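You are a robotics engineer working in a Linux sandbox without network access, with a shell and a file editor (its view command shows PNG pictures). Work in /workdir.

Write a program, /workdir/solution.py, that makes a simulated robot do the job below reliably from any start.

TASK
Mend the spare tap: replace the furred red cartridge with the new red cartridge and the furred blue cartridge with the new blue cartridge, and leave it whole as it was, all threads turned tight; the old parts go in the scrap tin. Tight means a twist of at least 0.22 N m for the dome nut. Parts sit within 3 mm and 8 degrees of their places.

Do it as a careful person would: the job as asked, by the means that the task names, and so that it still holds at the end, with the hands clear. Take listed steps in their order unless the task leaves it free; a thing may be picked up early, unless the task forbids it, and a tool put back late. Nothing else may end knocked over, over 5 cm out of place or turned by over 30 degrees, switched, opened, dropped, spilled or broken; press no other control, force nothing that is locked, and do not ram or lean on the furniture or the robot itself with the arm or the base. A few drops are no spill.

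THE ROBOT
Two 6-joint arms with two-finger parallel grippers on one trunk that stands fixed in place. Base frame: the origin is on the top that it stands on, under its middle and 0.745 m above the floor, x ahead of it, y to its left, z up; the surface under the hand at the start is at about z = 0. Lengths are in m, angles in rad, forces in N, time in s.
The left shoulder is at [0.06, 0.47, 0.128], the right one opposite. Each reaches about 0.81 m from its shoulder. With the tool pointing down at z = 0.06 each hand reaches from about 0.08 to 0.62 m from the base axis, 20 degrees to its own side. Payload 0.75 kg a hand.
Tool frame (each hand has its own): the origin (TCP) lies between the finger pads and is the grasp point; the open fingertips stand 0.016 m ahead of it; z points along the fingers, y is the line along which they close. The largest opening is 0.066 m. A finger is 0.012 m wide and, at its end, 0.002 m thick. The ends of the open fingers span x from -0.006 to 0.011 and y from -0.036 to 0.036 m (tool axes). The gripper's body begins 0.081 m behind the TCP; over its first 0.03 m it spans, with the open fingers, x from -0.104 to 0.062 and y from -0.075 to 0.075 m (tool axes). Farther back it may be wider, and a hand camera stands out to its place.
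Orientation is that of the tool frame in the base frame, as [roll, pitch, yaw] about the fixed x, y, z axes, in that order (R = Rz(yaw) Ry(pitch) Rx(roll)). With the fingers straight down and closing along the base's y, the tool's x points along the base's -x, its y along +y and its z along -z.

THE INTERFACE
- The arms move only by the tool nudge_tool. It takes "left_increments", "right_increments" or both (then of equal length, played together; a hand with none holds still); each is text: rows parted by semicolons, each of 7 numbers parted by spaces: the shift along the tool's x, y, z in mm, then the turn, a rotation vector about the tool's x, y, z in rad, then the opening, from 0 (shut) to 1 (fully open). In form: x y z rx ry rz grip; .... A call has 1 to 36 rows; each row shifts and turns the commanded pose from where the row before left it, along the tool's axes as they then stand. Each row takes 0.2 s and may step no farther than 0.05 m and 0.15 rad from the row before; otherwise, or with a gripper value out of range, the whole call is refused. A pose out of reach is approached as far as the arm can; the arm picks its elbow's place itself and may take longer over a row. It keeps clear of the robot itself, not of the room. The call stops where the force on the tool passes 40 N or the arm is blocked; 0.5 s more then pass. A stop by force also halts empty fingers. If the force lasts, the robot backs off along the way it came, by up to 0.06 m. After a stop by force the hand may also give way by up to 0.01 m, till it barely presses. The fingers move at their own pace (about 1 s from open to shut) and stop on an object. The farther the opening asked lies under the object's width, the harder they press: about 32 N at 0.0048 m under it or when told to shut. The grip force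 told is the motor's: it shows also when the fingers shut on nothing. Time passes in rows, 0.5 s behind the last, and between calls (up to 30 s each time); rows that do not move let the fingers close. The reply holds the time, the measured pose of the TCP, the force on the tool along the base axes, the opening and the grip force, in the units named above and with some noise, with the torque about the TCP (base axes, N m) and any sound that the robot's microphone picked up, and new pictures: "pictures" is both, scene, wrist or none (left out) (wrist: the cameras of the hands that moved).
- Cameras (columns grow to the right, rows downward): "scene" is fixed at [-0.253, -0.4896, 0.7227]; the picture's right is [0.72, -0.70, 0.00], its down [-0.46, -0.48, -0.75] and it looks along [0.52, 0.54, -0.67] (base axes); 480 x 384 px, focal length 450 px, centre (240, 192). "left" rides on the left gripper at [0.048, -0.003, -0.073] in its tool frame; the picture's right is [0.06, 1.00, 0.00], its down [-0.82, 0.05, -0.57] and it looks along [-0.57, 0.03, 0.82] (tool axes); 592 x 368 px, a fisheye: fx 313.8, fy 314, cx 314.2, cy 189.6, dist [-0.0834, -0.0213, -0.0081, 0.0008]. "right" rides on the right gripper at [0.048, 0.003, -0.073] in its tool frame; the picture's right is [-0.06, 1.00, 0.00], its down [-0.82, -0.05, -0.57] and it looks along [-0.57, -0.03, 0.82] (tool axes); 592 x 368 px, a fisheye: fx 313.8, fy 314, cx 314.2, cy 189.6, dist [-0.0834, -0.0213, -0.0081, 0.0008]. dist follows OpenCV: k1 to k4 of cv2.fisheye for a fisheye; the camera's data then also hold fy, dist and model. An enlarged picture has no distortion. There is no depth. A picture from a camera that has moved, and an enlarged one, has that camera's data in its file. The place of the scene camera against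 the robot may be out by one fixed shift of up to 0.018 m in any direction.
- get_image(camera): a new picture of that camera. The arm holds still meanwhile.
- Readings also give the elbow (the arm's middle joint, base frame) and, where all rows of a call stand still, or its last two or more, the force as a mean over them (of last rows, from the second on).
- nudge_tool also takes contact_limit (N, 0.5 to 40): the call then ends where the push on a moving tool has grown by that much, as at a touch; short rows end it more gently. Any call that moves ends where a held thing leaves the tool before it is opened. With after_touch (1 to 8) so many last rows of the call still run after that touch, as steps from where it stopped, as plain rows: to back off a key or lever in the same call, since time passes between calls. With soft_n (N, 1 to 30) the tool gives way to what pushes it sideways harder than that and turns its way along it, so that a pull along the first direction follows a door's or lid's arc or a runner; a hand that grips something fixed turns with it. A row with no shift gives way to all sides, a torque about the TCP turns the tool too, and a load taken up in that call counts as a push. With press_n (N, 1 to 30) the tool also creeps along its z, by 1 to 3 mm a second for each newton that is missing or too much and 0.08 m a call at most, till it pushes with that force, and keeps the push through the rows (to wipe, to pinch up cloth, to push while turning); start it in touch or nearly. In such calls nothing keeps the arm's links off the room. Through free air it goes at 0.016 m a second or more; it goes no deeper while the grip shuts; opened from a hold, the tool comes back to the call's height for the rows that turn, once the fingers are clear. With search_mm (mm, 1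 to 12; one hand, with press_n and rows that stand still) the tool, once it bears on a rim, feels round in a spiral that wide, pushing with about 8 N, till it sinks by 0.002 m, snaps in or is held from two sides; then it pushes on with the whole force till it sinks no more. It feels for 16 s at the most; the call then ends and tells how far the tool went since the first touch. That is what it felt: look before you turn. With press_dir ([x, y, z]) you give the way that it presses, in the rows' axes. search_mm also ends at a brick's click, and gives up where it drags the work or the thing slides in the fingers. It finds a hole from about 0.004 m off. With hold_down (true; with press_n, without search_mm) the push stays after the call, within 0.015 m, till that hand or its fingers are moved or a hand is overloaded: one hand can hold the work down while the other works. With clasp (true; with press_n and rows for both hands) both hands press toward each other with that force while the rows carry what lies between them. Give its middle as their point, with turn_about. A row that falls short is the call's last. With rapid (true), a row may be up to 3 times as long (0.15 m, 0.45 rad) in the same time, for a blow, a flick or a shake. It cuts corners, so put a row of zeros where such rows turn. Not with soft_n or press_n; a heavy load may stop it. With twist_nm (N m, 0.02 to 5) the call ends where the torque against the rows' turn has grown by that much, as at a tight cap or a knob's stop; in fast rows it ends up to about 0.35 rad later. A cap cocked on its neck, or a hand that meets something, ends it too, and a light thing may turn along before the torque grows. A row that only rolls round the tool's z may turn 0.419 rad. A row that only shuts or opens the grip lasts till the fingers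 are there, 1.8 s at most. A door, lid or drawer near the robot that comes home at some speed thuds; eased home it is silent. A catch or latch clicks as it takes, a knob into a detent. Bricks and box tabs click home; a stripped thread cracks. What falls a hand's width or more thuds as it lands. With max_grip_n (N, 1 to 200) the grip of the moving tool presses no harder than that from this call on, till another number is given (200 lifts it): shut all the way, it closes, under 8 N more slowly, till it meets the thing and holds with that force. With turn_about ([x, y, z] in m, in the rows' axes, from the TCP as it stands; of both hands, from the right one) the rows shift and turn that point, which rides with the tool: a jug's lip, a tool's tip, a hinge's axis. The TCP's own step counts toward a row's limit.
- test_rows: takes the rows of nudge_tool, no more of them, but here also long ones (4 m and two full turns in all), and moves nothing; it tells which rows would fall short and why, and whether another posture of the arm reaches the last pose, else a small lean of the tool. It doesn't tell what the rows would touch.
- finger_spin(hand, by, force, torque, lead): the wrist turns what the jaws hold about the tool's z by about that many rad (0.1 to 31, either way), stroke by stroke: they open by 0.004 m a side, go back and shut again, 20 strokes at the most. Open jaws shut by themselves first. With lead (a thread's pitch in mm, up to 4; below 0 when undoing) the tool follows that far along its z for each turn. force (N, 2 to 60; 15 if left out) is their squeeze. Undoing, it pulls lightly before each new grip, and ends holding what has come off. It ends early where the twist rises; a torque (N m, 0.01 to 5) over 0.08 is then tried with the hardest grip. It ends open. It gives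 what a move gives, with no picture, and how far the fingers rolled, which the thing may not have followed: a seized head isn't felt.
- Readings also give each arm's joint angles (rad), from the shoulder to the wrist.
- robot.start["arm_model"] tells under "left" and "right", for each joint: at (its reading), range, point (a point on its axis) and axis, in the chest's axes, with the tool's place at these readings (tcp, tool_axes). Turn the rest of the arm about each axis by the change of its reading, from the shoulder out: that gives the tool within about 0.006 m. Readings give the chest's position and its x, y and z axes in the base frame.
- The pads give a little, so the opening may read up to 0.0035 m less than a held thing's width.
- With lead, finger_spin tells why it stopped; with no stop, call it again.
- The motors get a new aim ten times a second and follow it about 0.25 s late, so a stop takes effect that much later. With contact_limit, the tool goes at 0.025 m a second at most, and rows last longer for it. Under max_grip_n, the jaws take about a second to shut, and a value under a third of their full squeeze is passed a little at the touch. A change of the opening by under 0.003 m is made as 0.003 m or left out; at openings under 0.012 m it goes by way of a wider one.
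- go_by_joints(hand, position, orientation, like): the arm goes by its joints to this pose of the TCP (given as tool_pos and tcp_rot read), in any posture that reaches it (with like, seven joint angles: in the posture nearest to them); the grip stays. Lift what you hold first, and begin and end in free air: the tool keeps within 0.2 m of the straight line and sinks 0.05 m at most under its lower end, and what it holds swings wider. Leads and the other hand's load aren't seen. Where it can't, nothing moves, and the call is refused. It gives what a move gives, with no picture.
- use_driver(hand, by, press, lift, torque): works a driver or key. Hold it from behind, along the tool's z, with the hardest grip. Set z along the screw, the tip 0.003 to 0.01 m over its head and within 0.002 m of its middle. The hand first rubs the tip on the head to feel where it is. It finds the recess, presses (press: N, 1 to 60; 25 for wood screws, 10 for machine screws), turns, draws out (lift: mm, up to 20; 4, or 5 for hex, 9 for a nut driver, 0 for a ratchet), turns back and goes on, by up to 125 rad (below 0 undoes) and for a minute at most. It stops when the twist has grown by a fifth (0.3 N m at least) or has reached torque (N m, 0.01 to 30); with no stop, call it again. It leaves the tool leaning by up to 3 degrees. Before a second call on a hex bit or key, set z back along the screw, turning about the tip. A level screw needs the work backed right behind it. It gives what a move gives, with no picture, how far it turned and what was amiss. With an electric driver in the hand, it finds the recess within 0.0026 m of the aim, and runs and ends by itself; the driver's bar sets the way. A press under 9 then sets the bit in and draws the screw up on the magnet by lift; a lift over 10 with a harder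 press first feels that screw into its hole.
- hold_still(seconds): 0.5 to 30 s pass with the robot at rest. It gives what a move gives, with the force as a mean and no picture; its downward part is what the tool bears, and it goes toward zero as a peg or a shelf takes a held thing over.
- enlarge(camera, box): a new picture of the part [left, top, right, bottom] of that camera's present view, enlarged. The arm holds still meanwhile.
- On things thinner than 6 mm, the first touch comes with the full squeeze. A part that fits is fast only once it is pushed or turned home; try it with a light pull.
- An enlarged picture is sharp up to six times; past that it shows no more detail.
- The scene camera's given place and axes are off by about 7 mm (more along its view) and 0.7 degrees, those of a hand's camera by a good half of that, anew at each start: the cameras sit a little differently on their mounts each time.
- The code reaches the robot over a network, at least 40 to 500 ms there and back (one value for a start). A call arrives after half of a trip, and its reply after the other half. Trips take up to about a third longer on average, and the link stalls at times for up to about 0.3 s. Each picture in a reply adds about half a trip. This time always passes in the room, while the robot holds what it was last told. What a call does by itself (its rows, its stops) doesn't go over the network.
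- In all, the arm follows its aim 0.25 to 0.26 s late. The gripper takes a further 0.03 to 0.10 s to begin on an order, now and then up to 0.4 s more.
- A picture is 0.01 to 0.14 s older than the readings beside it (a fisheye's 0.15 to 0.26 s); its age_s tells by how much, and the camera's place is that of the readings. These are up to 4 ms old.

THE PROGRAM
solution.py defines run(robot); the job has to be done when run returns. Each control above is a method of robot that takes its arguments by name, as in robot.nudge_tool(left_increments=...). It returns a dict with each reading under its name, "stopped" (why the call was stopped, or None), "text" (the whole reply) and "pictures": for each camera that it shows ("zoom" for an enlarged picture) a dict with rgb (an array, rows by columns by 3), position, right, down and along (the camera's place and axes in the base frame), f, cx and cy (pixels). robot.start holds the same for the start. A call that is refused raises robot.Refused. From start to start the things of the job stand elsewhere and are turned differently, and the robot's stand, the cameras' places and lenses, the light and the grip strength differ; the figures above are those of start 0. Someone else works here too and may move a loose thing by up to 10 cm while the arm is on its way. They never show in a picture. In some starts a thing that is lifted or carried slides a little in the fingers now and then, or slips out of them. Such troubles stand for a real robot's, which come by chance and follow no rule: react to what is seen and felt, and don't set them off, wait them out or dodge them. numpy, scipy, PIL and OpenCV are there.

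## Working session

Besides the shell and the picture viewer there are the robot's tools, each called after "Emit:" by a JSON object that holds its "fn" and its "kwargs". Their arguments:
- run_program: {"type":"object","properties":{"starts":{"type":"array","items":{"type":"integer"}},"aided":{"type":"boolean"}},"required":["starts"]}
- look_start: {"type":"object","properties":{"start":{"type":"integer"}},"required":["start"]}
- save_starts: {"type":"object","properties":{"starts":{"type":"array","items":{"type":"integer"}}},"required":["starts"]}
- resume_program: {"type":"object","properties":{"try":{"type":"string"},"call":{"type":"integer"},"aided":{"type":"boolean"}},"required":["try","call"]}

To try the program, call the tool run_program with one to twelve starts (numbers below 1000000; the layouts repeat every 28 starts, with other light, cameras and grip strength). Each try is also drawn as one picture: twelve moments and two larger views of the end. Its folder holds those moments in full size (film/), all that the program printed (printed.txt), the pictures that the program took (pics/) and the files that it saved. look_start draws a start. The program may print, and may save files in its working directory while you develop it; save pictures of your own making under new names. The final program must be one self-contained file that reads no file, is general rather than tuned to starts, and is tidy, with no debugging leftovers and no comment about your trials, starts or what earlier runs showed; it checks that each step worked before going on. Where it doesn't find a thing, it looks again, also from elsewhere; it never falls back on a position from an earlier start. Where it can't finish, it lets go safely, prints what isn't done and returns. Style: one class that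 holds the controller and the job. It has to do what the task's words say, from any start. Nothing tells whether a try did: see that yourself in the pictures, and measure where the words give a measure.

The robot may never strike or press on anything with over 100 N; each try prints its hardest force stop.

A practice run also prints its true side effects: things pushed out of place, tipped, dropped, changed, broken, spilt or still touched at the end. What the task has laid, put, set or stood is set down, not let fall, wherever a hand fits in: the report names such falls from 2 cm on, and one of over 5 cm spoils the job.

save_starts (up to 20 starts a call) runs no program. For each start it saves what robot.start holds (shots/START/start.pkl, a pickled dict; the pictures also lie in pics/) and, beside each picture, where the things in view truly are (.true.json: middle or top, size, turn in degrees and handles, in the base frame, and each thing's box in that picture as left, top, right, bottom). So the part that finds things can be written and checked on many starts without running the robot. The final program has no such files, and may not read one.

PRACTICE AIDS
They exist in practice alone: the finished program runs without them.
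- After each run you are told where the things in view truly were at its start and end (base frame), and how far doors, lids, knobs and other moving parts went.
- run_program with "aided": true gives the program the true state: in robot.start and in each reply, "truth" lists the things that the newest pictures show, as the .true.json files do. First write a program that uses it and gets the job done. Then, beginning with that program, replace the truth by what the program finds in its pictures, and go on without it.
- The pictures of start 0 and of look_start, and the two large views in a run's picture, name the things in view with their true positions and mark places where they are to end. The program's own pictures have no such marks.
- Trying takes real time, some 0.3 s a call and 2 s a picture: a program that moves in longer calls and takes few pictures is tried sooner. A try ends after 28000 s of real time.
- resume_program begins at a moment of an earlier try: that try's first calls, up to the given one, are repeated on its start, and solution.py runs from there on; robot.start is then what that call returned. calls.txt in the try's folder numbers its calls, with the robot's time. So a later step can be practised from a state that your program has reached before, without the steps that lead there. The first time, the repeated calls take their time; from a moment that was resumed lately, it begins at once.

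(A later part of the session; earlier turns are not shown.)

```bash
cd /workdir && cat src/15_plan.py src/20_calib.py src/25_survey.py
```

```text
    # ------------------------------------------------------------------ keeping clear

    def obstacles(self, arm, skip=()):
        """Everything that a hand has to keep clear of, but for the things named in `skip`."""
        post = self.in_tap_frame(arm, np.zeros(3))
        things = TAP + [WORK_BOARD, block((0, 0, -1), (3, 3, 1)),
                        block(post, (0, 0, 1), 0.05), block(post, (0.06, 0.06, 0.03)),
                        block(self.in_tap_frame(arm, arm.points[0] * [1, 1, 0]), (0.03, 0.03, 0.12), 0.05)]
        things += [box for name, box in self.furniture.items() if name not in skip]
        return things + [block(part.pose[0] + part.pose[1] @ part.shape.middle, part.shape.half, 0.002, part.pose[1])
                         for part in self.parts if part.state in ("loose", "scrapped") and part.name not in skip]

    def room(self, arm, places, axes, points, spare=0.0, skip=()):
        """For each pose and each obstacle, how near the obstacle comes to points that ride on the pose."""
        points = places[:, None] + points @ axes.transpose(0, 2, 1)
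        nearest = []
        for middle, frame, half, rounding in self.obstacles(arm, skip):
            outside = np.abs((points - middle) @ frame) - half
            distance = np.linalg.norm(np.maximum(outside, 0), axis=-1) + np.minimum(outside.max(-1), 0)
            nearest.append((distance + spare).min(1) - rounding)
        return np.array(nearest).T

    def awkwardness(self, arm, places, axes, gap, skip=(), lift=0.0):
        """What speaks against each tool pose, and the way up from it; infinite where it will not do."""
        stretch = self.stretch(arm, places + min(lift, 0.025) * UP, axes)
        costs, near = np.full(len(places), np.inf), np.flatnonzero(stretch < 0.985)
        if len(near):
            room = np.min([self.room(arm, places[near] + rise * UP, axes[near], *hand_outline(gap), skip)
                           for rise in np.arange(0, lift + 0.001, 0.025)], 0)
            costs[near] = np.where(room.min(1) > 0.008, np.exp(-room / 0.012).sum(1), np.inf)
        return costs + 10 * np.maximum(stretch - 0.95, 0)

    def best_pose(self, arm, places, axes, costs):
        """The index of the cheapest pose that the joints' ranges allow, or None."""
        for i in np.argsort(costs)[:60]:
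            if np.isfinite(costs[i]) and self.solve(arm, places[i], axes[i]) is not None:
                return i
        return None

    def travel(self, arm, place, axes):
        """Goes up, across and down to a pose, as low as the things in between allow."""
        for other in self.arms:
            if other is not arm and not other.aside:
                self.step_aside(other)
        self.cross(arm, place, axes)

    def step_aside(self, arm):
        """Takes the hand up and out of the other hand's way."""
        self.cross(arm, np.array([-0.03, 0.34 * arm.side, 0.24]), downward(0))
        arm.aside = True

    def cross(self, arm, place, axes):
        start, start_axes = self.pose(arm)
        points, spare = hand_outline(arm.gap)
        if arm.load:
            corners = arm.load.shape.corners @ arm.load.pose[1].T + arm.load.pose[0]
            points, spare = np.vstack([points, corners]), np.r_[spare, 0 * corners[:, 0]]
        best = (-np.inf, None)
        for height in max(start[2], place[2]) + np.arange(0, 0.25, 0.02):
            tops = [self.within_reach(arm, np.r_[spot[:2], height], frame) if height > spot[2] else (spot, frame)
                    for spot, frame in ((start, start_axes), (place, axes))]
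            rise = self.route(arm, tops[:1], 0.03) if height > start[2] else [arm.joints]
            level = rise and self.line(arm, *tops[1], 0.035, rise[-1])
            drop = level and self.line(arm, place, axes, 0.03, level[-1])
            if drop:
                poses = [self.pose(arm, joints) for joints in rise[-1:] + level]
                room = self.room(arm, *map(np.array, zip(*poses)), points, spare).min()
                best = max(best, (room, rise + level + drop), key=lambda option: option[0])
                if room > 0.02:
                    break
        if best[0] < 0.005:
            raise Trouble(f"the {arm.name} arm has no clear way to {np.round(place, 3)}")
        self.check(arm, self.follow(arm, best[1]))

    # ------------------------------------------------------------------ pictures

    def look(self, arm, around=None, radius=0.05, fresh=True):
        """A picture from a hand at rest, enlarged around a place if one is given."""
        if fresh:
            self.rest()
        if around is None:
            picture = self.robot.get_image(camera=arm.name)["pictures"][arm.name]
        else:
            whole = self.view(arm, arm.lens)
            middle = whole.pixels(np.asarray(around))
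            half = arm.lens["f"] * radius / np.linalg.norm(around - whole.place)
            size = np.array(arm.lens["rgb"].shape[1::-1])
            half = np.clip(half, 30, size[1] / 2 - 1)
            middle = np.clip(middle, half, size - half)
            box = [int(v) for v in (*(middle - half), *(middle + half))]
            picture = self.robot.enlarge(camera=arm.name, box=box)["pictures"]["zoom"]
        return self.view(arm, picture)

    def view(self, arm, picture, joints=None, errors=None):
        """A hand camera's picture with the camera's true pose in the tap's frame."""
        joints = arm.joints if joints is None else joints
        tool, tool_axes = self.pose(arm, joints, errors)
        place, axes = self.mount(arm, errors)
        place, axes = tool + tool_axes @ place, tool_axes @ axes
        return SimpleNamespace(arm=arm, picture=picture, joints=joints, gap=arm.gap, place=place, axes=axes,
                               tool=tool, tool_axes=tool_axes,
                               pixels=lambda points: project(picture, (points - place) @ axes))

    @staticmethod
    def unhidden(picture):
        """Mask of the pixels that show neither the black robot nor the rim of the lens."""
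        value = cv2.GaussianBlur(picture["rgb"].max(2), (0, 0), 1)
        dark = (value < 0.27 * np.percentile(value, 85)).astype(np.uint8)
        mask = 1 - cv2.dilate(cv2.morphologyEx(dark, cv2.MORPH_OPEN, np.ones((7, 7))), np.ones((9, 9)))
        mask[:4] = mask[-4:] = mask[:, :4] = mask[:, -4:] = 0
        if "dist" in picture:
            rows, columns = np.indices(mask.shape)
            mask[np.hypot(columns - picture["cx"], rows - picture["cy"]) > 0.89 * picture["f"]] = 0
        return mask

    @staticmethod
    def greenness(picture):
        red, green, blue = np.moveaxis(cv2.GaussianBlur(picture["rgb"].astype(np.float32), (0, 0), 0.8), -1, 0)
        return green - 0.92 * red - 1.5 * np.maximum(blue - 1.2 * green, 0)

    @staticmethod
    def tint(picture, colour):
        """How red or how blue each pixel is."""
        red, green, blue = np.moveaxis(cv2.GaussianBlur(picture["rgb"].astype(np.float32), (0, 0), 0.8), -1, 0)
        return red - 1.5 * green if colour == "red" else blue - 0.7 * red - 0.4 * green

    # ------------------------------------------------------------------ calibration

    def find_board(self, shots):
        """Origin, yaw and score of the tap's frame from (picture, place, axes) in the base frame."""
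        cell = 0.005
        x, y = np.meshgrid(np.arange(-0.25, 0.95, cell), np.arange(-0.7, 0.7, cell), indexing="ij")
        floor = np.stack([x, y, np.full_like(x, 0.02)], -1)
        votes = np.zeros(x.shape, np.float32)
        for picture, place, axes in shots:
            red, green, blue = np.moveaxis(cv2.GaussianBlur(picture["rgb"], (0, 0), 1).astype(np.float32), -1, 0)
            vote = np.clip(10 * (green / (red + 1) - 1.05), -1, 1) * self.unhidden(picture)
            points = (floor - place) @ axes
            votes += sample(vote, project(picture, points)) * (points[..., 2] > 0.02)
        votes = np.clip(votes, -1, 1)
        u, v = np.meshgrid(*[np.arange(-76, 77) * cell] * 2, indexing="ij")
        best = (-np.inf, None, None)
        for yaw in np.arange(-44.5, 45, 1.5):
            a, b, _ = np.moveaxis(np.stack([u, v, 0 * u], -1) @ upright(yaw), -1, 0)
            inside = lambda box, grow=0.0: ((a > box[0] - grow) & (a < box[1] + grow)
                                            & (b > box[2] - grow) & (b < box[3] + grow))
            pattern = (2.0 * (inside(BOARD) & ~inside(SLAB)) - inside(BOARD, 0.04)).astype(np.float32)
            scores = cv2.matchTemplate(votes, pattern, cv2.TM_CCORR) / np.abs(pattern).sum()
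            i, j = np.unravel_index(scores.argmax(), scores.shape)
            if scores[i, j] > best[0]:
                best = (scores[i, j], np.array([x[i + 76, j + 76], y[i + 76, j + 76], 0]), yaw)
        return best

    @staticmethod
    def fixture_edges(eye, boxes):
        """Points on the outlines of slab or board, their tangents, and the ways to the green."""
        points, tangents, greens = [], [], []
        for box in boxes:
            inwards = box is BOARD
            for k, bound in enumerate(box):
                across, along = np.eye(3)[k // 2], np.eye(3)[1 - k // 2]
                out = across * (1 if k % 2 else -1)
                height = BOARD_Z if inwards or (eye - bound * across) @ out > 0 else SLAB_Z
                spots = np.linspace(*box[2 - k // 2 * 2:4 - k // 2 * 2], 62 // (1 + k // 2))[1:-1]
                points.append(bound * across + spots[:, None] * along + height * UP)
                tangents += [along] * len(spots)
                greens += [-out if inwards else out] * len(spots)
        return np.vstack(points), np.array(tangents), np.array(greens)

    @staticmethod
    def finger_edges(gap):
        """Points on the outlines of both fingers, their tangents, and the ways to the background."""
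        points, tangents, outwards = [], [], []
        corners = FINGER + [0, gap / 2, 0]
        for side in (1, -1):
            for k, (first, last, count, out) in enumerate(((0.2, 0.92, 14, [1, 0, 1]), (0.2, 0.8, 8, [0, -1, 0]),
                                                           (0.08, 0.9, 22, [0, -1, 0]))):
                a, b = corners[k:k + 2] * [1, side, 1]
                points.append(a + np.linspace(first, last, count)[:, None] * (b - a))
                tangents += [unit(b - a)] * count
                outwards += [np.multiply(out, [1, side, 1]) if k else np.array([-1.0, 0, 1])] * count
        return np.vstack(points), np.array(tangents), np.array(outwards, float)

    @staticmethod
    def circle_edges(centre, radius, count=24):
        """Points on a level circle, their tangents, and the ways to its middle."""
        angles = np.linspace(0, 2 * np.pi, count, endpoint=False)
        out = np.c_[np.cos(angles), np.sin(angles), 0 * angles]
        return centre + radius * out, np.cross(UP, out), -out

    def finger_outline(self, view):
        """The fingers' outlines in a view, as something to fit the arm's errors to."""
        def to_pixels(errors):
            place, axes = self.mount(view.arm, errors)
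            return lambda points: project(view.picture, (points - place) @ axes)

        image = cv2.GaussianBlur(view.picture["rgb"].mean(2).astype(np.float32), (0, 0), 0.8)
        return SimpleNamespace(to_pixels=to_pixels, edges=lambda: self.finger_edges(view.gap), image=image,
                               usable=np.ones(image.shape, np.uint8), settled=False)

    def tap_outlines(self, view, boxes=(SLAB, BOARD)):
        """The outlines of slab and board in a view, and that of the cap on the arm's own tap head."""
        arm = view.arm

        def now(errors=None):
            return self.view(arm, view.picture, view.joints, errors)

        common = dict(to_pixels=lambda errors: now(errors).pixels, usable=self.unhidden(view.picture),
                      settled=False)
        return [SimpleNamespace(edges=lambda: self.fixture_edges(now().place, boxes),
                                image=self.greenness(view.picture), **common),
                SimpleNamespace(edges=lambda: self.circle_edges(self.valve(arm, CAP_Z), CAP_RADIUS),
                                image=self.tint(view.picture, arm.colour), **common)]

    @staticmethod
    def fit_errors(arm, outlines, reaches, expected, spread=ERROR_SPREAD):
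        """Fits the arm's errors to outlines; new ones are sought within each reach (pixels) in turn."""
        def misses(errors, outline):
            return ((outline.to_pixels(errors)(outline.points) - outline.seen) * outline.normals).sum(1)

        def stacked(errors):
            return np.concatenate([misses(errors, outline) for outline in outlines])

        free = np.flatnonzero(spread)
        steps = np.diag(spread)[free]
        for reach in reaches:
            for outline in outlines:
                edges = outline.edges()
                pixels, normals = edge_normals(outline.to_pixels(arm.errors), *edges)
                seen, steepness = find_edges(outline.image, outline.usable, pixels, normals,
                                             min(reach, 5) if outline.settled else reach)
                good = steepness > 1.5
                outline.points, outline.seen, outline.normals = edges[0][good], seen[good], normals[good]
            for _ in range(4):
                miss = stacked(arm.errors)
                slopes = np.array([stacked(arm.errors + 1e-4 * step) - miss for step in steps]).T * 1e4
                weighted = slopes.T / (max(reach / 5, 0.5) ** 2 + miss ** 2) / 4
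                pull = weighted @ miss + (arm.errors - expected)[free] / spread[free]
                arm.errors = arm.errors - np.linalg.solve(weighted @ slopes + np.eye(len(free)), pull) @ steps
        for outline in outlines:
            outline.agreeing = np.sum(np.abs(misses(arm.errors, outline)) < 1.5)
            outline.settled = outline.agreeing > 0.7 * len(outline.points)

    @staticmethod
    def valve(arm, height=0.0):
        return np.array([0, VALVE_Y * arm.side, height])

    def find_tap(self):
        """Finds the board with the tap roughly, from the pictures at hand or from further ones."""
        pictures = list(self.robot.start["pictures"].values())
        for spot in (None, (0.22, 0.2), (0.16, 0.3), (0.3, 0.15)):
            if spot:
                for arm in self.arms:
                    self.move(arm, ([spot[0], spot[1] * arm.side, 0.32], downward(-60 * arm.side)))
                    pictures.append(self.look(arm).picture)
                pictures.append(self.robot.get_image(camera="scene")["pictures"]["scene"])
            score, origin, yaw = self.find_board([(p, p["position"], self.picture_axes(p)) for p in pictures])
            if score > (0.2 if spot else 0.33):
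                for arm in self.arms:
                    arm.expected[12:] = arm.errors[12:] = [*origin, np.radians(yaw)]
                return
        raise Trouble("the tap was not found")

    def calibrate(self, arm):
        """Learns the arm's errors from its fingers' outlines and from views of its own valve."""
        side, outlines = arm.side, []
        arm.errors, arm.views = arm.expected.copy(), []
        self.travel(arm, np.array([-0.05, 0.3 * side, 0.2]), downward(0, -22))
        for gap in (0.02, FULL_GAP):
            self.jaws(arm, gap)
            outlines.append(self.finger_outline(self.look(arm, self.pose(arm)[0], 0.041)))
        self.fit_errors(arm, outlines, [50, 25, 10, 4], arm.expected)
        for y, height, yaw in ((0.16, 0.24, -90), (0.09, 0.26, 0), (0.09, 0.175, 0), (0.09, 0.175, 80),
                               (0.09, 0.175, -90), (0.09, 0.175, -170), (0.2, 0.125, -100)):
            self.move(arm, self.within_reach(arm, [0, y * side, height], downward(yaw * side)))
            view = self.look(arm)
            if not arm.views:
                self.centre_on_cap(view)
            outlines += self.tap_outlines(view)
            self.fit_errors(arm, outlines, [14, 8, 4] if arm.views else [24, 20, 14, 8, 4], arm.expected)
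            arm.views.append(view)
            if len(arm.views) == 2 and not (outlines[0].settled and outlines[-2].settled and outlines[-1].settled):
                raise Trouble(f"the {arm.name} camera's pictures do not fit the tap")
            if len(arm.views) == 5:
                self.measure_play(arm)
        self.fit_errors(arm, outlines, [4, 3], arm.expected)
        arm.views = [self.view(arm, view.picture, view.joints) for view in arm.views]
        self.balance(arm)

    def centre_on_cap(self, view):
        """Shifts the tap's origin to where the coloured cap on the arm's own tap head says it is."""
        arm = view.arm
        cap = self.valve(arm, CAP_Z)
        size = np.pi * (CAP_RADIUS * arm.lens["f"] / np.linalg.norm(cap - view.place)) ** 2
        brightness = cv2.GaussianBlur(view.picture["rgb"], (0, 0), 1).max(2)
        mask = self.tint(view.picture, arm.colour) > 0.17 * brightness + 4
        _, _, stats, middles = cv2.connectedComponentsWithStats(mask.astype(np.uint8))
        lines = sight_lines(view.picture, middles[np.abs(stats[:, 4] / size - 0.92) < 0.38]) @ view.axes.T
        shifts = view.place + lines * (CAP_Z - view.place[2]) / lines[:, 2:] - cap
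        shift = min(shifts, key=np.linalg.norm, default=UP)
        if np.linalg.norm(shift) < 0.05:
            arm.errors[12:15] += turn(arm.errors[15] * UP) @ shift

    def balance(self, arm):
        """Learns from the slab's pale flecks what white looks like to the arm's camera."""
        flecks = lattice((-0.052, -0.045, 0.045, 0.052), np.arange(-0.12, 0.12, 0.002), [SLAB_Z])
        colours = []
        for view in arm.views:
            pixels = view.pixels(flecks)
            pixels = pixels[sample(self.unhidden(view.picture), pixels, 0) > 0].astype(int)
            colours.append(view.picture["rgb"][pixels[:, 1], pixels[:, 0]])
        colours = np.vstack(colours).astype(float)
        level = colours.mean(1)
        arm.white = np.median(colours[level > np.percentile(level, 75)], 0)

    def recheck_tap(self, arm):
        """Measures anew where the tap stands, since working on it can shift it."""
        before, spread = arm.errors.copy(), np.r_[np.zeros(12), 0.003, 0.003, 0, 0.006]
        for reaches in ([8, 4], [40, 24, 14, 8, 4]):
            outlines = self.tap_outlines(self.look(arm), [SLAB])[:1]
            self.fit_errors(arm, outlines, reaches, before, spread * reaches[0] / 8)
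            if outlines[0].settled and outlines[0].agreeing > 20:
                return
            arm.errors = before.copy()
        raise Trouble("the tap is not where it was")
```

```bash
cd /workdir && cat src/30_parts.py
```

```text
    # ------------------------------------------------------------------ seeing things

    def signs(self, view, part=None):
        """For each look that a piece may have, how much each pixel speaks for it (up to 1) or against it."""
        white = view.arm.white
        rgb = np.minimum(cv2.GaussianBlur(view.picture["rgb"], (0, 0), 0.7) / white, 255 / white.max())
        red, green, blue = np.moveaxis(np.log(rgb + 0.02), -1, 0)
        warm, cool, level = red - green, blue - green, rgb.max(2)
        tinge = np.hypot(warm, cool)
        grey = np.minimum(ramp(tinge, 0.3, 0.12), ramp(warm, -0.16, -0.06))
        signs = dict(metal=grey * self.unmasked(view, ["tin", "leaflet"] if part else []),
                     lug=np.minimum(grey, 0.3), mirror=0 * grey,
                     brass=np.minimum(ramp(cool, -0.3, -0.6), ramp(warm, -0.15, 0.05)) / 2)
        if part and part.colour == "red":
            signs["colour"] = np.minimum(ramp(warm + cool, 0.1, 0.4), ramp(warm, 0.15, 0.4))
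        elif part:
            signs["colour"] = np.minimum(ramp(cool, 0.08, 0.32), ramp(cool - warm, 0.15, 0.45))
        lit = (ramp(level * (1 + tinge), 0.28, 0.44) + 1) / 2
        signs = {look: (sign * lit).astype(np.float32) for look, sign in signs.items()}
        signs["hole"] = ramp(level, 0.35, 0.15).astype(np.float32)
        if part and part.furred:
            spot = int(view.picture["f"] * 0.007 / 0.15) | 1
            signs["colour"] = cv2.morphologyEx(signs["colour"], cv2.MORPH_CLOSE, np.ones((spot, spot)))
        return signs

    def unmasked(self, view, names):
        """Mask of the pixels that show neither the tap nor the named furniture, which are all grey."""
        height, width = view.picture["rgb"].shape[:2]
        pixels = np.stack(np.meshgrid(np.arange(1.5, width, 4), np.arange(1.5, height, 4)), -1)
        lines = sight_lines(view.picture, pixels) @ view.axes.T
        clear = np.ones(pixels.shape[:2], bool)
        for middle, axes, half, rounding in TAP + [self.furniture[name] for name in names]:
            ends = [(side * (half + rounding + 0.002) - (view.place - middle) @ axes) / (lines @ axes + 1e-12)
                    for side in (-1, 1)]
            clear &= np.maximum(np.minimum(*ends).max(-1), 0) > np.maximum(*ends).min(-1)
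        return cv2.resize(clear.astype(np.float32), (width, height))

    def match_flat(self, views, points, wants, guesses):
        """The pose and score of a big grey thing, from points that are grey (1) or not (-1) if it is there."""
        evidence = [(view, self.signs(view)["metal"]) for view in views]

        def score(tries):
            spots = points @ turn(tries[:, 2:] * UP).transpose(0, 2, 1) + (tries * [1, 1, 0])[:, None]
            signs = np.array([sample(sign, view.pixels(spots)) for view, sign in evidence])
            return (signs.sum(0) / (np.abs(signs).sum(0) + 0.5)) @ wants / len(wants)

        guess = guesses[score(guesses).argmax()]
        offsets, best = climb(lambda tries: score(guess + tries), np.array([0.015, 0.015, 0.12]), 14)
        x, y, yaw = guess + offsets
        return np.array([x, y, 0]), turn(yaw * UP), best

    def find_leaflet(self, views):
        lean = turn([0, LEAFLET_LEAN, 0])
        across = np.linspace(-1, 1, 9) * (LEAFLET_HALF - 0.01)
        sheet = lattice([0], across, (0.004, 0.012, 0.03, 0.06, 0.1)) @ lean.T
        beside = np.vstack([lattice((-0.003, -0.008, -0.016), across, [0]),
                            lattice([0], np.outer((-1, 1), LEAFLET_HALF + np.array([0.01, 0.04])).ravel(),
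                                    (0.01, 0.03, 0.06, 0.1)) @ lean.T])
        guesses = lattice(np.arange(0.11, 0.3, 0.015), np.arange(-0.25, 0.26, 0.05), np.arange(-0.4, 0.41, 0.1))
        place, axes, _ = self.match_flat(views, np.vstack([sheet, beside]),
                                         np.r_[np.ones(len(sheet)), -np.ones(len(beside))], guesses)
        self.furniture["leaflet"] = block(place + axes @ lean @ [0.1, 0, 0.065], (0.1, LEAFLET_HALF + 0.01, 0.265),
                                          0.0, axes @ lean)

    def find_tin(self, views):
        """Notes where the scrap tin is, if the views show it."""
        rim = np.array([point for point in lattice(*[np.linspace(-1, 1, 6)] * 2, [0]) if np.abs(point).max() == 1])
        points = np.vstack([rim * [TIN[0] + margin, TIN[1] + margin, 0] + TIN_RIM * UP
                            for margin in (-0.035, -0.015, -0.005, 0.007, 0.018)])
        guesses = lattice(np.arange(-0.2, 0.15, 0.02), np.arange(0, 0.42, 0.02), np.arange(0, 3, 0.52))
        place, axes, score = self.match_flat(views, points, np.repeat([1, 1, 1, -1, -1], len(rim)), guesses)
        if score > 0.3:
            self.furniture["tin"] = block(place, (*TIN, TIN_RIM), 0.0, axes)
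        return score > 0.3

    @staticmethod
    def tally(view, signs, shape, place, axes):
        """The sum of the signs over the pixels where a view would show a shape, and their number."""
        pixels = view.pixels(shape.points @ axes.T + place)
        low = np.maximum(pixels.min(0).astype(int) - 1, 0)
        high = np.minimum(pixels.max(0).astype(int) + 2, view.picture["rgb"].shape[1::-1])
        if (high <= low).any():
            return 0.0, 0
        pixels = np.rint((pixels - low) * 16).astype(np.int32)
        labels = np.zeros((high - low)[::-1], np.uint8)
        for i in np.argsort(np.sign(shape.planes @ [*(view.place - place) @ axes, 1]), kind="stable"):
            cv2.fillConvexPoly(labels, cv2.convexHull(pixels[shape.spans[i]]),
                               shape.looks.index(shape.looks[i]) + 1, cv2.LINE_8, 4)
        total, count = 0.0, 0
        for look in set(shape.looks) - {"mirror"}:
            mask = (labels == shape.looks.index(look) + 1).view(np.uint8)
            size = cv2.countNonZero(mask)
            total, count = total + size * cv2.mean(signs[look][low[1]:high[1], low[0]:high[0]], mask)[0], count + size
        return total, count

    def agreement(self, evidence, shape, pose):
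        """For each view, the mean sign over the shape: near 1 where the part is plainly there."""
        tallies = np.array([self.tally(view, signs, shape, *pose) for view, signs in evidence])
        return tallies[:, 0] / np.maximum(tallies[:, 1], 1)

    def support(self, evidence, shape, pose):
        """The area, in square centimetres at the part, that speaks for a pose."""
        return np.mean([self.tally(view, signs, shape, *pose)[0]
                        * (100 * np.linalg.norm(pose[0] - view.place) / view.picture["f"]) ** 2
                        for view, signs in evidence])

    def refine(self, evidence, shape, pose, shifts, turns, rounds=16, pivot=None, frame=np.eye(3)):
        """The pose that fits best, of those about `shifts` and `turns` away along the frame's axes."""
        spread = np.r_[np.broadcast_to(shifts, 3), np.broadcast_to(turns, 3)]
        free = np.flatnonzero(spread)
        pivot = pose[0] + pose[1][:, 2] * shape.mark[1] if pivot is None else pivot
        scales = [(100 * np.linalg.norm(pivot - view.place) / view.picture["f"]) ** 2 for view, _ in evidence]

        def moved(offsets):
            change = np.zeros(6)
            change[free] = offsets
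            spin = turn(frame @ change[3:])
            return pivot + frame @ change[:3] + spin @ (pose[0] - pivot), spin @ pose[1]

        def score(tries):
            areas = [np.mean([self.tally(view, signs, shape, *tried)[0] * scale
                              for (view, signs), scale in zip(evidence, scales)]) for tried in map(moved, tries)]
            return areas - 0.012 * np.sum((tries / spread[free]) ** 2, 1)

        return moved(climb(score, spread[free], rounds)[0])

    def best_roll(self, evidence, shape, pose):
        """The pose turned about its own z to where a cartridge's lug or a head's arms show."""
        rolls = np.arange(-180, 180, 8) if shape is CARTRIDGE else np.arange(-44, 45, 4) if shape is HEAD else [0]
        return max(((pose[0], pose[1] @ upright(roll)) for roll in rolls),
                   key=lambda tried: self.support(evidence, shape, tried))

    def fit_anyhow(self, evidence, shape, mark, reach):
        """The best pose of a part that stands or lies with its mark within about `reach` of a place."""
        lying = [upright(yaw) @ turn([0, 1.45, 0]) for yaw in range(0, 360, 60)] if shape is CARTRIDGE else []
        poses = [self.refine(evidence, shape, (mark - axes[:, 2] * shape.mark[1], axes), reach,
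                             0.25 * (axes[2, 2] < 1), 8) for axes in [np.eye(3)] + lying]
        pose = max(poses, key=lambda tried: self.support(evidence, shape, tried))
        return self.polish(evidence, shape, pose)

    def polish(self, evidence, shape, pose):
        """The best pose close to a given one, with any roll."""
        turns = (0, 0, 0.1) if stands(pose) else 0.08
        pose = self.refine(evidence, shape, pose, 0.003, turns, 12)
        pose = self.refine(evidence, shape, self.best_roll(evidence, shape, pose), 0.0015, turns)
        return (pose[0], tipped(pose[1], 0)) if stands(pose) else pose

    def floor(self, place):
        """The height of what lies under a place."""
        levels = [(TAP[0], SLAB_Z), (self.furniture["tin"], TIN_FLOOR), (WORK_BOARD, BOARD_Z)]
        return next((level for (middle, axes, half, _), level in levels
                     if (np.abs((place - middle) @ axes) < half)[:2].all()), 0.0)

    def in_sight(self, arm, eyes, places, skip):
        """Whether nothing stands between each eye and the place it looks at."""
        sights = (eyes - places)[:, :, None] * np.ones(3)
        return self.room(arm, places + 0 * eyes, sights, np.outer(np.arange(0.1, 0.9, 0.04), UP), 0, skip).min(1) > 0

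    def candidates(self, part, views):
        """The poses, likeliest first, in which whole views seem to show a loose part on the table."""
        shape, cell = part.shape, 0.004
        look, height, radius = shape.mark
        x, y = np.meshgrid(np.arange(-0.32, 0.3, cell), np.arange(-0.46, 0.46, cell))
        spots = np.stack([x, y, np.full_like(x, height + 0.005)], -1)
        evidence, votes = [(view, self.signs(view, part)) for view in views], []
        for view, signs in evidence:
            shown = np.maximum(sample(signs[look], view.pixels(spots)), 0)
            near, far = (cv2.GaussianBlur(shown, (0, 0), k * radius / cell) for k in (0.5, 2))
            votes.append(np.maximum(near - 1.3 * far, 0))
        total, found = np.sum(votes, 0), []
        others = [other.pose[0] + other.pose[1][:, 2] * other.shape.mark[1] for other in self.parts
                  if other is not part and other.state in ("loose", "scrapped")]
        for _ in range(8):
            peak = np.unravel_index(total.argmax(), total.shape)
            if total[peak] < 0.15:
                break
            total[np.hypot(x - x[peak], y - y[peak]) < 0.03] = 0
            strengths = np.array([vote[peak] for vote in votes])
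            best = [evidence[i] for i in np.argsort(-strengths)[:4] if strengths[i] > 0.3 * strengths.max()]
            pose = self.fit_anyhow(best, shape, spots[peak], 0.005)
            mark = pose[0] + pose[1][:, 2] * height
            if any(np.linalg.norm(mark - other) < 0.02 for other in others):
                continue
            others.append(mark)
            agreement = self.agreement(evidence, shape, pose)
            telling = (np.abs(agreement) > 0.15) & self.in_sight(
                self.left, np.array([view.place for view in views]), mark, [part.name])
            hover = pose[0][2] + (shape.points @ pose[1][2]).min() - self.floor(mark)
            found.append((agreement[telling].sum() / (telling.sum() + 0.5) * np.exp(-(hover / 0.018) ** 2), pose))
        return [pose for score, pose in sorted(found, key=lambda option: -option[0]) if score > 0.15]

    def survey(self, number):
        """Whole views of the table all round from both hands; each number gives other viewpoints."""
        views = []
        x, y, z = ((-0.06, 0.19, 0.21), (0.05, 0.13, 0.23), (-0.1, 0.29, 0.2))[number % 3]
        for arm in sorted(self.arms, key=lambda arm: arm.aside):
            if not arm.load:
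                self.jaws(arm, FULL_GAP)
            for yaw in np.array([80, -5, -90, -175]) - 15 * number:
                pose = self.within_reach(arm, [x, y * arm.side, z], downward(yaw * arm.side))
                if self.solve(arm, *pose) is not None:
                    self.travel(arm, *pose)
                    views.append(self.look(arm))
        return views

    def close_up(self, arm, part, pose, radius=0.05):
        """An enlarged view of a part that is thought to have a pose, and its signs."""
        view = self.look(arm, pose[0] + pose[1] @ part.shape.middle, radius)
        return view, self.signs(view, part)

    def inspect(self, part):
        """Looks at a loose part closely from two sides and notes its pose; tells whether it was there."""
        shape = part.shape
        mark = part.pose[0] + part.pose[1][:, 2] * shape.mark[1]
        arm = min(self.arms, key=lambda arm: self.stretch(arm, mark, downward(0)))
        yaws, leans, distances = lattice(range(-180, 180, 15), range(0, 50, 10), (0.085, 0.13)).T
        axes = np.array([downward(*angles) for angles in zip(yaws, leans)])
        places = mark - axes[:, :, 2] * distances[:, None]
        costs = self.awkwardness(arm, places, axes, FULL_GAP) + np.abs(leans - 15) / 50 + 10 * distances
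        costs += 3 * ~self.in_sight(arm, places + axes @ arm.camera_place, mark, [part.name])
        self.jaws(arm, FULL_GAP)
        evidence = []
        for _ in range(2):
            best = self.best_pose(arm, places, axes, costs)
            if best is None:
                return False
            self.travel(arm, places[best], axes[best])
            evidence.append(self.close_up(arm, part, part.pose, 0.055))
            costs += 1 + np.cos(np.radians(yaws - yaws[best]))
        part.pose = self.fit_anyhow(evidence, shape, mark, 0.005)
        part.sure = self.agreement(evidence, shape, part.pose).min() > PLAINLY_SEEN
        return part.sure

    def find(self, part):
        """Makes sure where a loose part is: at its last place, or wherever further views show it."""
        if part.state == "loose" and self.inspect(part):
            return
        for number in range(3):
            part.state = "lost"
            for pose in self.candidates(part, self.survey(number))[:2]:
                part.pose, part.state = pose, "loose"
                if self.inspect(part):
                    return
        part.state = "lost"
        raise Trouble(f"the {part.name} was not found")

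    def look_in_hand(self, arm):
        """Measures how the part lies between the fingers now."""
        part = arm.load
        evidence = [self.close_up(arm, part, compose(self.pose(arm), part.pose), 0.042)]
        tool = self.pose(arm)
        pose = self.refine(evidence, part.shape, compose(tool, part.pose), (0.002, 0.0003, 0.002),
                           (0.006, 0.05, 0.03), 24, *tool)
        part.pose = compose(invert(tool), pose)
```

```bash
cd /workdir && cat src/40_handling.py src/50_job.py src/90_run.py
```

```text
    # ------------------------------------------------------------------ handling loose parts

    @staticmethod
    def grips(shape, pose, leaning):
        """Tool poses in a part's frame for taking it as it stands or lies, and what speaks against each."""
        if stands(pose):
            yaws, leans = lattice(range(0, 360, 60 if shape is NUT else 90),
                                  (0, 15, -15, 30, -30) if leaning and shape is CARTRIDGE else [0]).T
            axes = np.array([downward(*angles) for angles in zip(yaws, leans)])
            return (np.tile(shape.grip * UP, (len(axes), 1)), axes), np.abs(leans) / 40
        flips, leans, rises = (lattice((0, 180), range(-35, 36, 14), (0.003, 0.006)) if leaning
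                               else lattice([0], [-35], [0.003])).T
        axes = np.array([downward(heading(pose[1][:, 2]) + flip, lean) for flip, lean in zip(flips, leans)])
        return (BODY_GRIP * UP + np.outer(rises, UP) @ pose[1], pose[1].T @ axes), 200 * rises

    def best_grips(self, arm, part, leaning, count=1):
        """The best grips on a loose part that the arm can take, each with its cost."""
        grips, costs = self.grips(part.shape, part.pose, leaning)
        places, axes = compose(part.pose, grips)
        costs = costs + self.awkwardness(arm, places, axes, part.shape.opening, [part.name], 0.05)
        order = [i for i in np.argsort(costs) if np.isfinite(costs[i])]
        usable = (i for i in order if self.solve(arm, places[i], axes[i]) is not None)
        return [(costs[i], (grips[0][i], grips[1][i])) for i in islice(usable, count)]

    def free_spots(self, part, axes, taker, near):
        """Poses on the board for a part that is tilted like `axes`, rated for the arm that is to take it next."""
        shape = part.shape
        x, y, yaws = lattice(np.arange(-0.14, 0.09, 0.0225), np.arange(-0.27, 0.271, 0.0225), range(0, 360, 30)).T
        turned = turn(np.radians(yaws)[:, None] * UP) @ axes
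        places = np.c_[x, y, np.full_like(x, BOARD_Z - (shape.points @ axes[2]).min())]
        places[:, :2] -= (turned @ shape.middle)[:, :2]
        room = self.room(taker, places + 0.025 * UP, turned, shape.corners, 0, [part.name])
        free = room.min(1) > 0.018
        places, turned = places[free], turned[free]
        grips, costs = self.grips(shape, (near, axes), False)
        tools = compose((places[:, None], turned[:, None]), grips)
        costs = costs + self.awkwardness(taker, tools[0].reshape(-1, 3), tools[1].reshape(-1, 3, 3), shape.opening,
                                         [part.name], 0.025).reshape(len(places), -1)
        costs += (np.exp(-room[free] / 0.025).sum(1) + 1.5 * np.linalg.norm((places - near)[:, :2], axis=1))[:, None]
        usable = np.isfinite(costs.min(1))
        return SimpleNamespace(poses=(places[usable], turned[usable]), taker=taker, costs=costs[usable],
                               tools=(tools[0][usable], tools[1][usable]))

    def best_spot(self, arm, part, grip, spots):
        """The cost and the pose of the best spot for a part that the arm holds by a grip."""
        places, axes = compose(spots.poses, grip)
        costs = spots.costs.min(1) + self.awkwardness(arm, places, axes, part.shape.opening, [part.name], 0.025)
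        for i in np.argsort(costs)[:80]:
            if (np.isfinite(costs[i]) and self.solve(arm, places[i], axes[i]) is not None
                    and self.best_pose(spots.taker, spots.tools[0][i], spots.tools[1][i], spots.costs[i]) is not None):
                return costs[i], (spots.poses[0][i], spots.poses[1][i])
        return np.inf, None

    def shut_on(self, arm, part, width):
        """Shuts the fingers and checks by their gap that they hold the part as intended."""
        self.jaws(arm, 0)
        if not -0.002 < arm.gap - width < 0.002 + 0.15 * width * (part.shape is CARTRIDGE):
            raise Trouble(f"the fingers read {arm.gap * 1000:.1f} mm on the {part.name}")

    def rise(self, arm, height):
        self.move(arm, self.within_reach(arm, *raised(self.pose(arm), height)), step=0.012)

    def take(self, arm, part, grip):
        """Picks a loose part up by a grip, after a last look from just above it."""
        shape = part.shape
        self.jaws(arm, shape.opening)
        self.travel(arm, *self.within_reach(arm, *raised(compose(part.pose, grip), 0.045)))
        evidence = [self.close_up(arm, part, part.pose)]
        seen = self.refine(evidence, shape, part.pose, (0.003, 0.003, 0), (0, 0, 0.08 * (shape is not NUT)))
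        part.sure = False
        if self.agreement(evidence, shape, seen)[0] < PLAINLY_SEEN or np.linalg.norm(seen[0] - part.pose[0]) > 0.006:
            raise Trouble(f"the {part.name} is not where it was")
        tool = compose(seen, grip)
        self.move(arm, raised(tool, 0.025), raised(tool, 0.004), step=0.008)
        self.settle(arm, *tool)
        self.shut_on(arm, part, shape.width if stands(seen) else BODY_WIDTH)
        self.hold(arm, part, seen, grip)
        self.rise(arm, 0.03)

    def hold(self, arm, part, pose, grip):
        """Notes that a part which had a pose now rides in the hand, squared up by the pads."""
        place, axes = invert(grip)
        place[[0, 2]] = compose(invert(self.pose(arm)), pose)[0][[0, 2]]
        part.pose, part.state, arm.load, arm.width = (place, axes), "held", part, arm.gap

    def let_go(self, arm, state):
        part, arm.load = arm.load, None
        part.pose, part.state = compose(self.pose(arm), part.pose), state
        self.jaws(arm, part.shape.opening)

    def put_down(self, arm, pose, state="loose"):
        """Sets the held part down in a pose, feeling for the floor before it lets go."""
        part = arm.load
        self.travel(arm, *self.within_reach(arm, *raised(compose(pose, invert(part.pose)), 0.04)))
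        if part.shape is CARTRIDGE:
            self.look_in_hand(arm)
        tool = compose(pose, invert(part.pose))
        self.move(arm, raised(tool, 0.009), step=0.01)
        self.settle(arm, *raised(tool, 0.007), within=0.002)
        short = self.drive(arm, *raised(tool, -0.012), limit=4)
        if not 0.001 < short < 0.02:
            raise Trouble(f"the {part.name} did not come down on its spot")
        self.let_go(arm, state)
        part.pose = np.r_[part.pose[0][:2], pose[0][2]], tipped(part.pose[1], 0 if stands(pose) else 90)
        part.sure = stands(pose)
        self.rise(arm, 0.045)

    def park(self, arm, taker):
        """Sets the held part on the board, where the taker can pick it up."""
        part = arm.load
        place, axes = compose(self.pose(arm), part.pose)
        for tilt, next_arm in product((0, 90), (taker, arm)):
            spots = self.free_spots(part, tipped(axes, tilt), next_arm, place)
            pose = self.best_spot(arm, part, invert(part.pose), spots)[1]
            if pose:
                return self.put_down(arm, pose)
        raise Trouble(f"there is no room for the {part.name}")

    def shift(self, part, taker):
        """Moves a loose part so that it stands within the taker's reach, or at least comes a step closer."""
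        grips = [(arm, *option) for arm in self.arms for option in self.best_grips(arm, part, True, 24)]
        for next_arm, tilt in product(sorted(self.arms, key=lambda arm: arm is not taker), (0, 90)):
            if stands(part.pose) and (tilt or next_arm is not taker):
                continue
            spots = self.free_spots(part, tipped(part.pose[1], tilt), next_arm, part.pose[0])
            best = (np.inf,)
            for arm, cost, grip in sorted(grips, key=lambda option: option[1]):
                if cost + spots.costs.min(initial=np.inf) < best[0]:
                    spot_cost, pose = self.best_spot(arm, part, grip, spots)
                    best = min(best, (cost + spot_cost, arm, grip, pose), key=lambda option: option[0])
            if np.isfinite(best[0]):
                _, arm, grip, pose = best
                self.take(arm, part, grip)
                return self.put_down(arm, pose)
        raise Trouble(f"the {part.name} cannot be picked up where it is")

    def bring(self, arm, part):
        """Gets a part to stand where the arm can take it from straight above, and returns that grip."""
        for _ in range(4):
            for holder in self.arms:
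                if holder.load:
                    self.park(holder, arm)
            if not part.sure:
                self.find(part)
            grips = self.best_grips(arm, part, False) if stands(part.pose) else []
            if grips:
                return grips[0][1]
            self.shift(part, arm)
        raise Trouble(f"the {part.name} could not be brought within reach")

    # ------------------------------------------------------------------ working on a valve

    def seat(self, arm, part):
        """A part's pose on its valve."""
        return self.valve(arm, part.shape.seat), upright(180 if part.shape is CARTRIDGE else 0)

    def stroke_start(self, arm, way):
        """The tool's axes over the valve from which the wrist can roll a whole stroke that way (1 tightens)."""
        return downward(heading(self.valve(arm) - self.in_tap_frame(arm, arm.points[0])) + way * STROKE / 2)

    def come_over(self, arm, height, axes):
        self.travel(arm, self.valve(arm, height), axes)
        self.recheck_tap(arm)

    def grip_on_valve(self, arm, part, height, axes):
        """Takes hold of a part on the valve with open fingers that are round it or above it."""
        place = self.valve(arm, height)
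        self.move(arm, (np.r_[place[:2], min(self.pose(arm)[0][2], height + 0.004)], axes), step=0.008)
        self.settle(arm, place, axes)
        self.shut_on(arm, part, part.shape.width)

    def roll(self, arm, angle, **options):
        """Rolls the wrist alone by so many degrees (above 0 tightens); returns why it was stopped, or None."""
        path = arm.joints + np.outer(np.linspace(0, np.radians(angle), int(abs(angle) / 8.3) + 2)[1:], np.eye(6)[5])
        return self.follow(arm, path, touching=True, **options)

    def take_off(self, arm, part):
        """Frees the head, the nut or the cartridge from the valve and lifts it clear."""
        shape = part.shape
        height = shape.seat + shape.grip
        axes = self.stroke_start(arm, -1) if shape is NUT else downward(0)
        self.jaws(arm, shape.opening)
        self.come_over(arm, 0.175, axes)
        self.grip_on_valve(arm, part, height, axes)
        if shape is NUT:
            self.unscrew(arm, part)
        gripped = self.pose(arm)
        clear = (BOSS_Z if shape is CARTRIDGE else SPINDLE_Z) + shape.grip + 0.008
        if self.drive(arm, self.valve(arm, clear), gripped[1], limit=32) > 0.002:
            raise Trouble(f"the {part.name} does not come off")
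        self.rest()
        if arm.gap < shape.width - 0.002:
            raise Trouble(f"the fingers slid off the {part.name}")
        seat = self.seat(arm, part)
        grip = shape.grip * UP, seat[1].T @ downward(heading(-gripped[1][:, 0]))
        lift = 0 if shape is NUT else gripped[0][2] - height
        self.hold(arm, part, compose(self.pose(arm), invert(raised(grip, lift))), grip)

    def unscrew(self, arm, nut):
        """Turns the gripped nut back, stroke by stroke, until a light pull lifts it."""
        for stroke in range(1, 8):
            self.check(arm, self.roll(arm, -STROKE))
            place, axes = self.pose(arm)
            if stroke >= 4 and self.drive(arm, self.valve(arm, place[2] + 0.008), axes, limit=6) < 0.002:
                return
            self.jaws(arm, NUT.opening)
            height = NUT.seat + NUT.grip + min(stroke * STROKE / 360, 3) * PITCH
            self.grip_on_valve(arm, nut, height, self.stroke_start(arm, -1))
        raise Trouble(f"the {nut.name} does not come loose")

    def put_on(self, arm, part):
        """Fits a part to the valve; one that an earlier attempt left there comes off first."""
        shape = part.shape
        if part.state == "fitted":
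            self.take_off(arm, part)
        self.take(arm, part, self.bring(arm, part))
        seat, rim = self.seat(arm, part), BOSS_Z if shape is CARTRIDGE else SPINDLE_Z
        if shape is NUT:
            seat = seat[0], self.stroke_start(arm, 1) @ part.pose[1]
        place, axes = compose(seat, invert(part.pose))
        self.come_over(arm, place[2] + rim - shape.seat + 0.025, axes)
        if shape is not NUT:
            self.look_in_hand(arm)
        tool = compose(seat, invert(part.pose))
        above = raised(tool, rim - shape.seat + 0.005)
        self.move(arm, raised(above, 0.002), step=0.008)
        self.settle(arm, *above, within=0.0004, point=part.pose[0])
        if shape is CARTRIDGE:
            self.lower_cartridge(arm, tool)
        elif shape is NUT:
            self.screw_on(arm, tool)
        else:
            self.press_on(arm, raised(tool, rim - shape.seat - 0.003))
        self.rise(arm, 0.175 - self.pose(arm)[0][2])

    def lower_cartridge(self, arm, tool):
        short = self.drive(arm, *raised(tool, -0.008), limit=8)
        if abs(short - 0.008) > 0.0035:
            raise Trouble(f"the {arm.load.name} stopped {(short - 0.008) * 1000:.0f} mm off its seat")
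        self.let_go(arm, "fitted")

    def screw_on(self, arm, tool):
        """Lowers the nut onto its thread, runs it down and turns it tight."""
        nut, thread = arm.load, 3 * PITCH
        short = self.drive(arm, *tool, limit=4)
        if short > thread + 0.004:
            raise Trouble(f"the {nut.name} does not go over the cartridge")
        self.let_go(arm, "fitted")
        turned = 0.0
        while turned < 5 * 360:
            height = NUT.seat + NUT.grip + max(thread - turned / 360 * PITCH, 0)
            self.grip_on_valve(arm, nut, height, self.stroke_start(arm, 1))
            self.check(arm, self.push(arm, *self.pose(arm), -3))
            start, tight = arm.joints[5], False
            while not tight and np.degrees(arm.joints[5] - start) < STROKE - 10:
                stopped = self.roll(arm, STROKE - np.degrees(arm.joints[5] - start), twist_nm=0.2,
                                    slow=1 + (turned > 800))
                if stopped and "torque" not in stopped:
                    self.check(arm, stopped)
                tight = stopped and self.tighten(arm)
            turned += np.degrees(arm.joints[5] - start)
            self.ease(arm)
            self.jaws(arm, NUT.opening)
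            if tight and turned < 2 * 360:
                raise Trouble(f"the {nut.name} jammed after {turned / 360:.1f} turns")
            if tight:
                return
        raise Trouble(f"the {nut.name} does not get tight")

    def tighten(self, arm):
        """Twists on in small steps; tells whether the torque of a tight nut was reached."""
        for _ in range(10):
            self.check(arm, self.send(arm, [np.radians(0.6) * np.eye(6)[5]] + [np.zeros(6)] * 2))
            if arm.moment[2] > TIGHT:
                return True
        return False

    def press_on(self, arm, tool):
        """Starts the head on the spindle, lets it find its way down, and presses it home by its cap."""
        head, axes = arm.load, downward(0)
        self.drive(arm, *tool, limit=0, stride=0.002)
        self.let_go(arm, "fitted")
        self.move(arm, (self.valve(arm, 0.18), tool[1]), step=0.01)
        self.jaws(arm, 0)
        home = self.valve(arm, CAP_Z) - tool[1] @ FINGERTIP, tool[1]
        self.settle(arm, *raised(home, 0.022))
        short = self.drive(arm, *raised(home, -0.005), limit=28, stride=0.004)
        if not 0.002 < short < 0.0075:
            raise Trouble(f"the {head.name} ended {(short - 0.005) * 1000:.0f} mm off its seat")

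    # ------------------------------------------------------------------ the job

    def remove(self, arm, part):
        """Gets a part off the valve; the head and the nut wait on the board."""
        if part.state == "fitted":
            self.take_off(arm, part)
        if not part.furred:
            self.bring(arm, part)

    def scrap(self, part):
        """Stands an old cartridge in the tin, which the left arm reaches."""
        arm = self.left
        if arm.load is not part:
            self.take(arm, part, self.bring(arm, part))
        self.travel(arm, self.furniture["tin"][0] + [-0.04, 0, 0.19], downward(0))
        if not self.find_tin([self.look(arm)]) and not any(self.find_tin(self.survey(n)) for n in range(3)):
            raise Trouble("the scrap tin was not found")
        middle, axes, _, _ = self.furniture["tin"]
        x, y, yaws = lattice((-0.035, 0, 0.035), (-0.015, 0.015), range(0, 360, 45)).T
        poses = middle + np.c_[x, y, np.full_like(x, TIN_FLOOR)] @ axes.T, turn(np.radians(yaws)[:, None] * UP)
        tools = compose(poses, invert(part.pose))
        costs = self.awkwardness(arm, *tools, part.shape.opening, ["tin"], 0.05)
        costs += np.exp(-self.room(arm, *poses, part.shape.corners, 0, ["tin"]) / 0.02).sum(1)
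        best = self.best_pose(arm, *tools, costs)
        if best is None:
            raise Trouble("the scrap tin is out of reach")
        self.put_down(arm, (poses[0][best], poses[1][best]), "scrapped")

    def recover(self):
        """After a failed step: notes a part that has left the fingers, and takes the hands up."""
        self.rest()
        for arm in self.arms:
            if arm.aside:
                continue
            if arm.load and arm.gap < arm.width - 0.004:
                arm.load.state, arm.load.sure, arm.load = "lost", False, None
            self.ease(arm)
            if not arm.load:
                self.jaws(arm, max(min(arm.gap + 0.03, NUT.opening), arm.gap + 0.012))
            height = 0.2 - self.pose(arm)[0][2]
            if height > 0:
                self.rise(arm, height)

    def persist(self, step, *things):
        """Does a step, and begins it again from how things then are whenever it fails."""
        for attempt in range(ATTEMPTS):
            try:
                if attempt:
                    self.recover()
                return step(*things)
            except Trouble:
                if attempt == ATTEMPTS - 1:
                    raise

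    def add_part(self, name, shape, colour, state, furred=False):
        self.parts.append(SimpleNamespace(name=name, shape=shape, colour=colour, state=state, furred=furred,
                                          pose=None, sure=False))
        return self.parts[-1]

    def prepare(self):
        """Finds the tap, calibrates both arms on it, and finds what stands about it."""
        self.find_tap()
        for arm in self.arms:
            self.persist(self.calibrate, arm)
        views = self.left.views + self.right.views
        self.find_leaflet(views)
        if not self.find_tin(views) and not any(self.find_tin(self.survey(n)) for n in range(3)):
            raise Trouble("the scrap tin was not found")
        for part in self.parts:
            poses = self.candidates(part, views) if part.state == "lost" else []
            if poses:
                part.pose, part.state = poses[0], "loose"

    def mend(self):
        steps = [("finding the things", self.prepare)]
        for arm, water in ((self.left, "hot"), (self.right, "cold")):
            head = self.add_part(f"{water} tap head", HEAD, arm.colour, "fitted")
            nut = self.add_part(f"{water} dome nut", NUT, arm.colour, "fitted")
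            old = self.add_part(f"furred {arm.colour} cartridge", CARTRIDGE, arm.colour, "fitted", furred=True)
            new = self.add_part(f"new {arm.colour} cartridge", CARTRIDGE, arm.colour, "lost")
            steps += [(f"fetching the {new.name}", self.bring, arm, new),
                      *[(f"taking off the {part.name}", self.remove, arm, part) for part in (head, nut, old)],
                      (f"scrapping the {old.name}", self.scrap, old),
                      *[(f"fitting the {part.name}", self.put_on, arm, part) for part in (new, nut, head)]]
        self.work_through(steps)

    def work_through(self, steps):
        for number, (_, step, *things) in enumerate(steps):
            try:
                self.persist(step, *things)
            except Trouble as trouble:
                print(f"Stopped because {trouble}. Not done:", ", ".join(step[0] for step in steps[number:]) + ".")
                break
        self.withdraw()

    def withdraw(self):
        """Sets down whatever is still held and takes both hands out of the way."""
        for arm in self.arms:
            try:
                self.recover()
                if arm.load:
                    self.park(arm, arm)
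                self.step_aside(arm)
            except Trouble as trouble:
                print(f"The {arm.name} hand could not be cleared away: {trouble}.")


def run(robot):
    TapMender(robot).mend()
```

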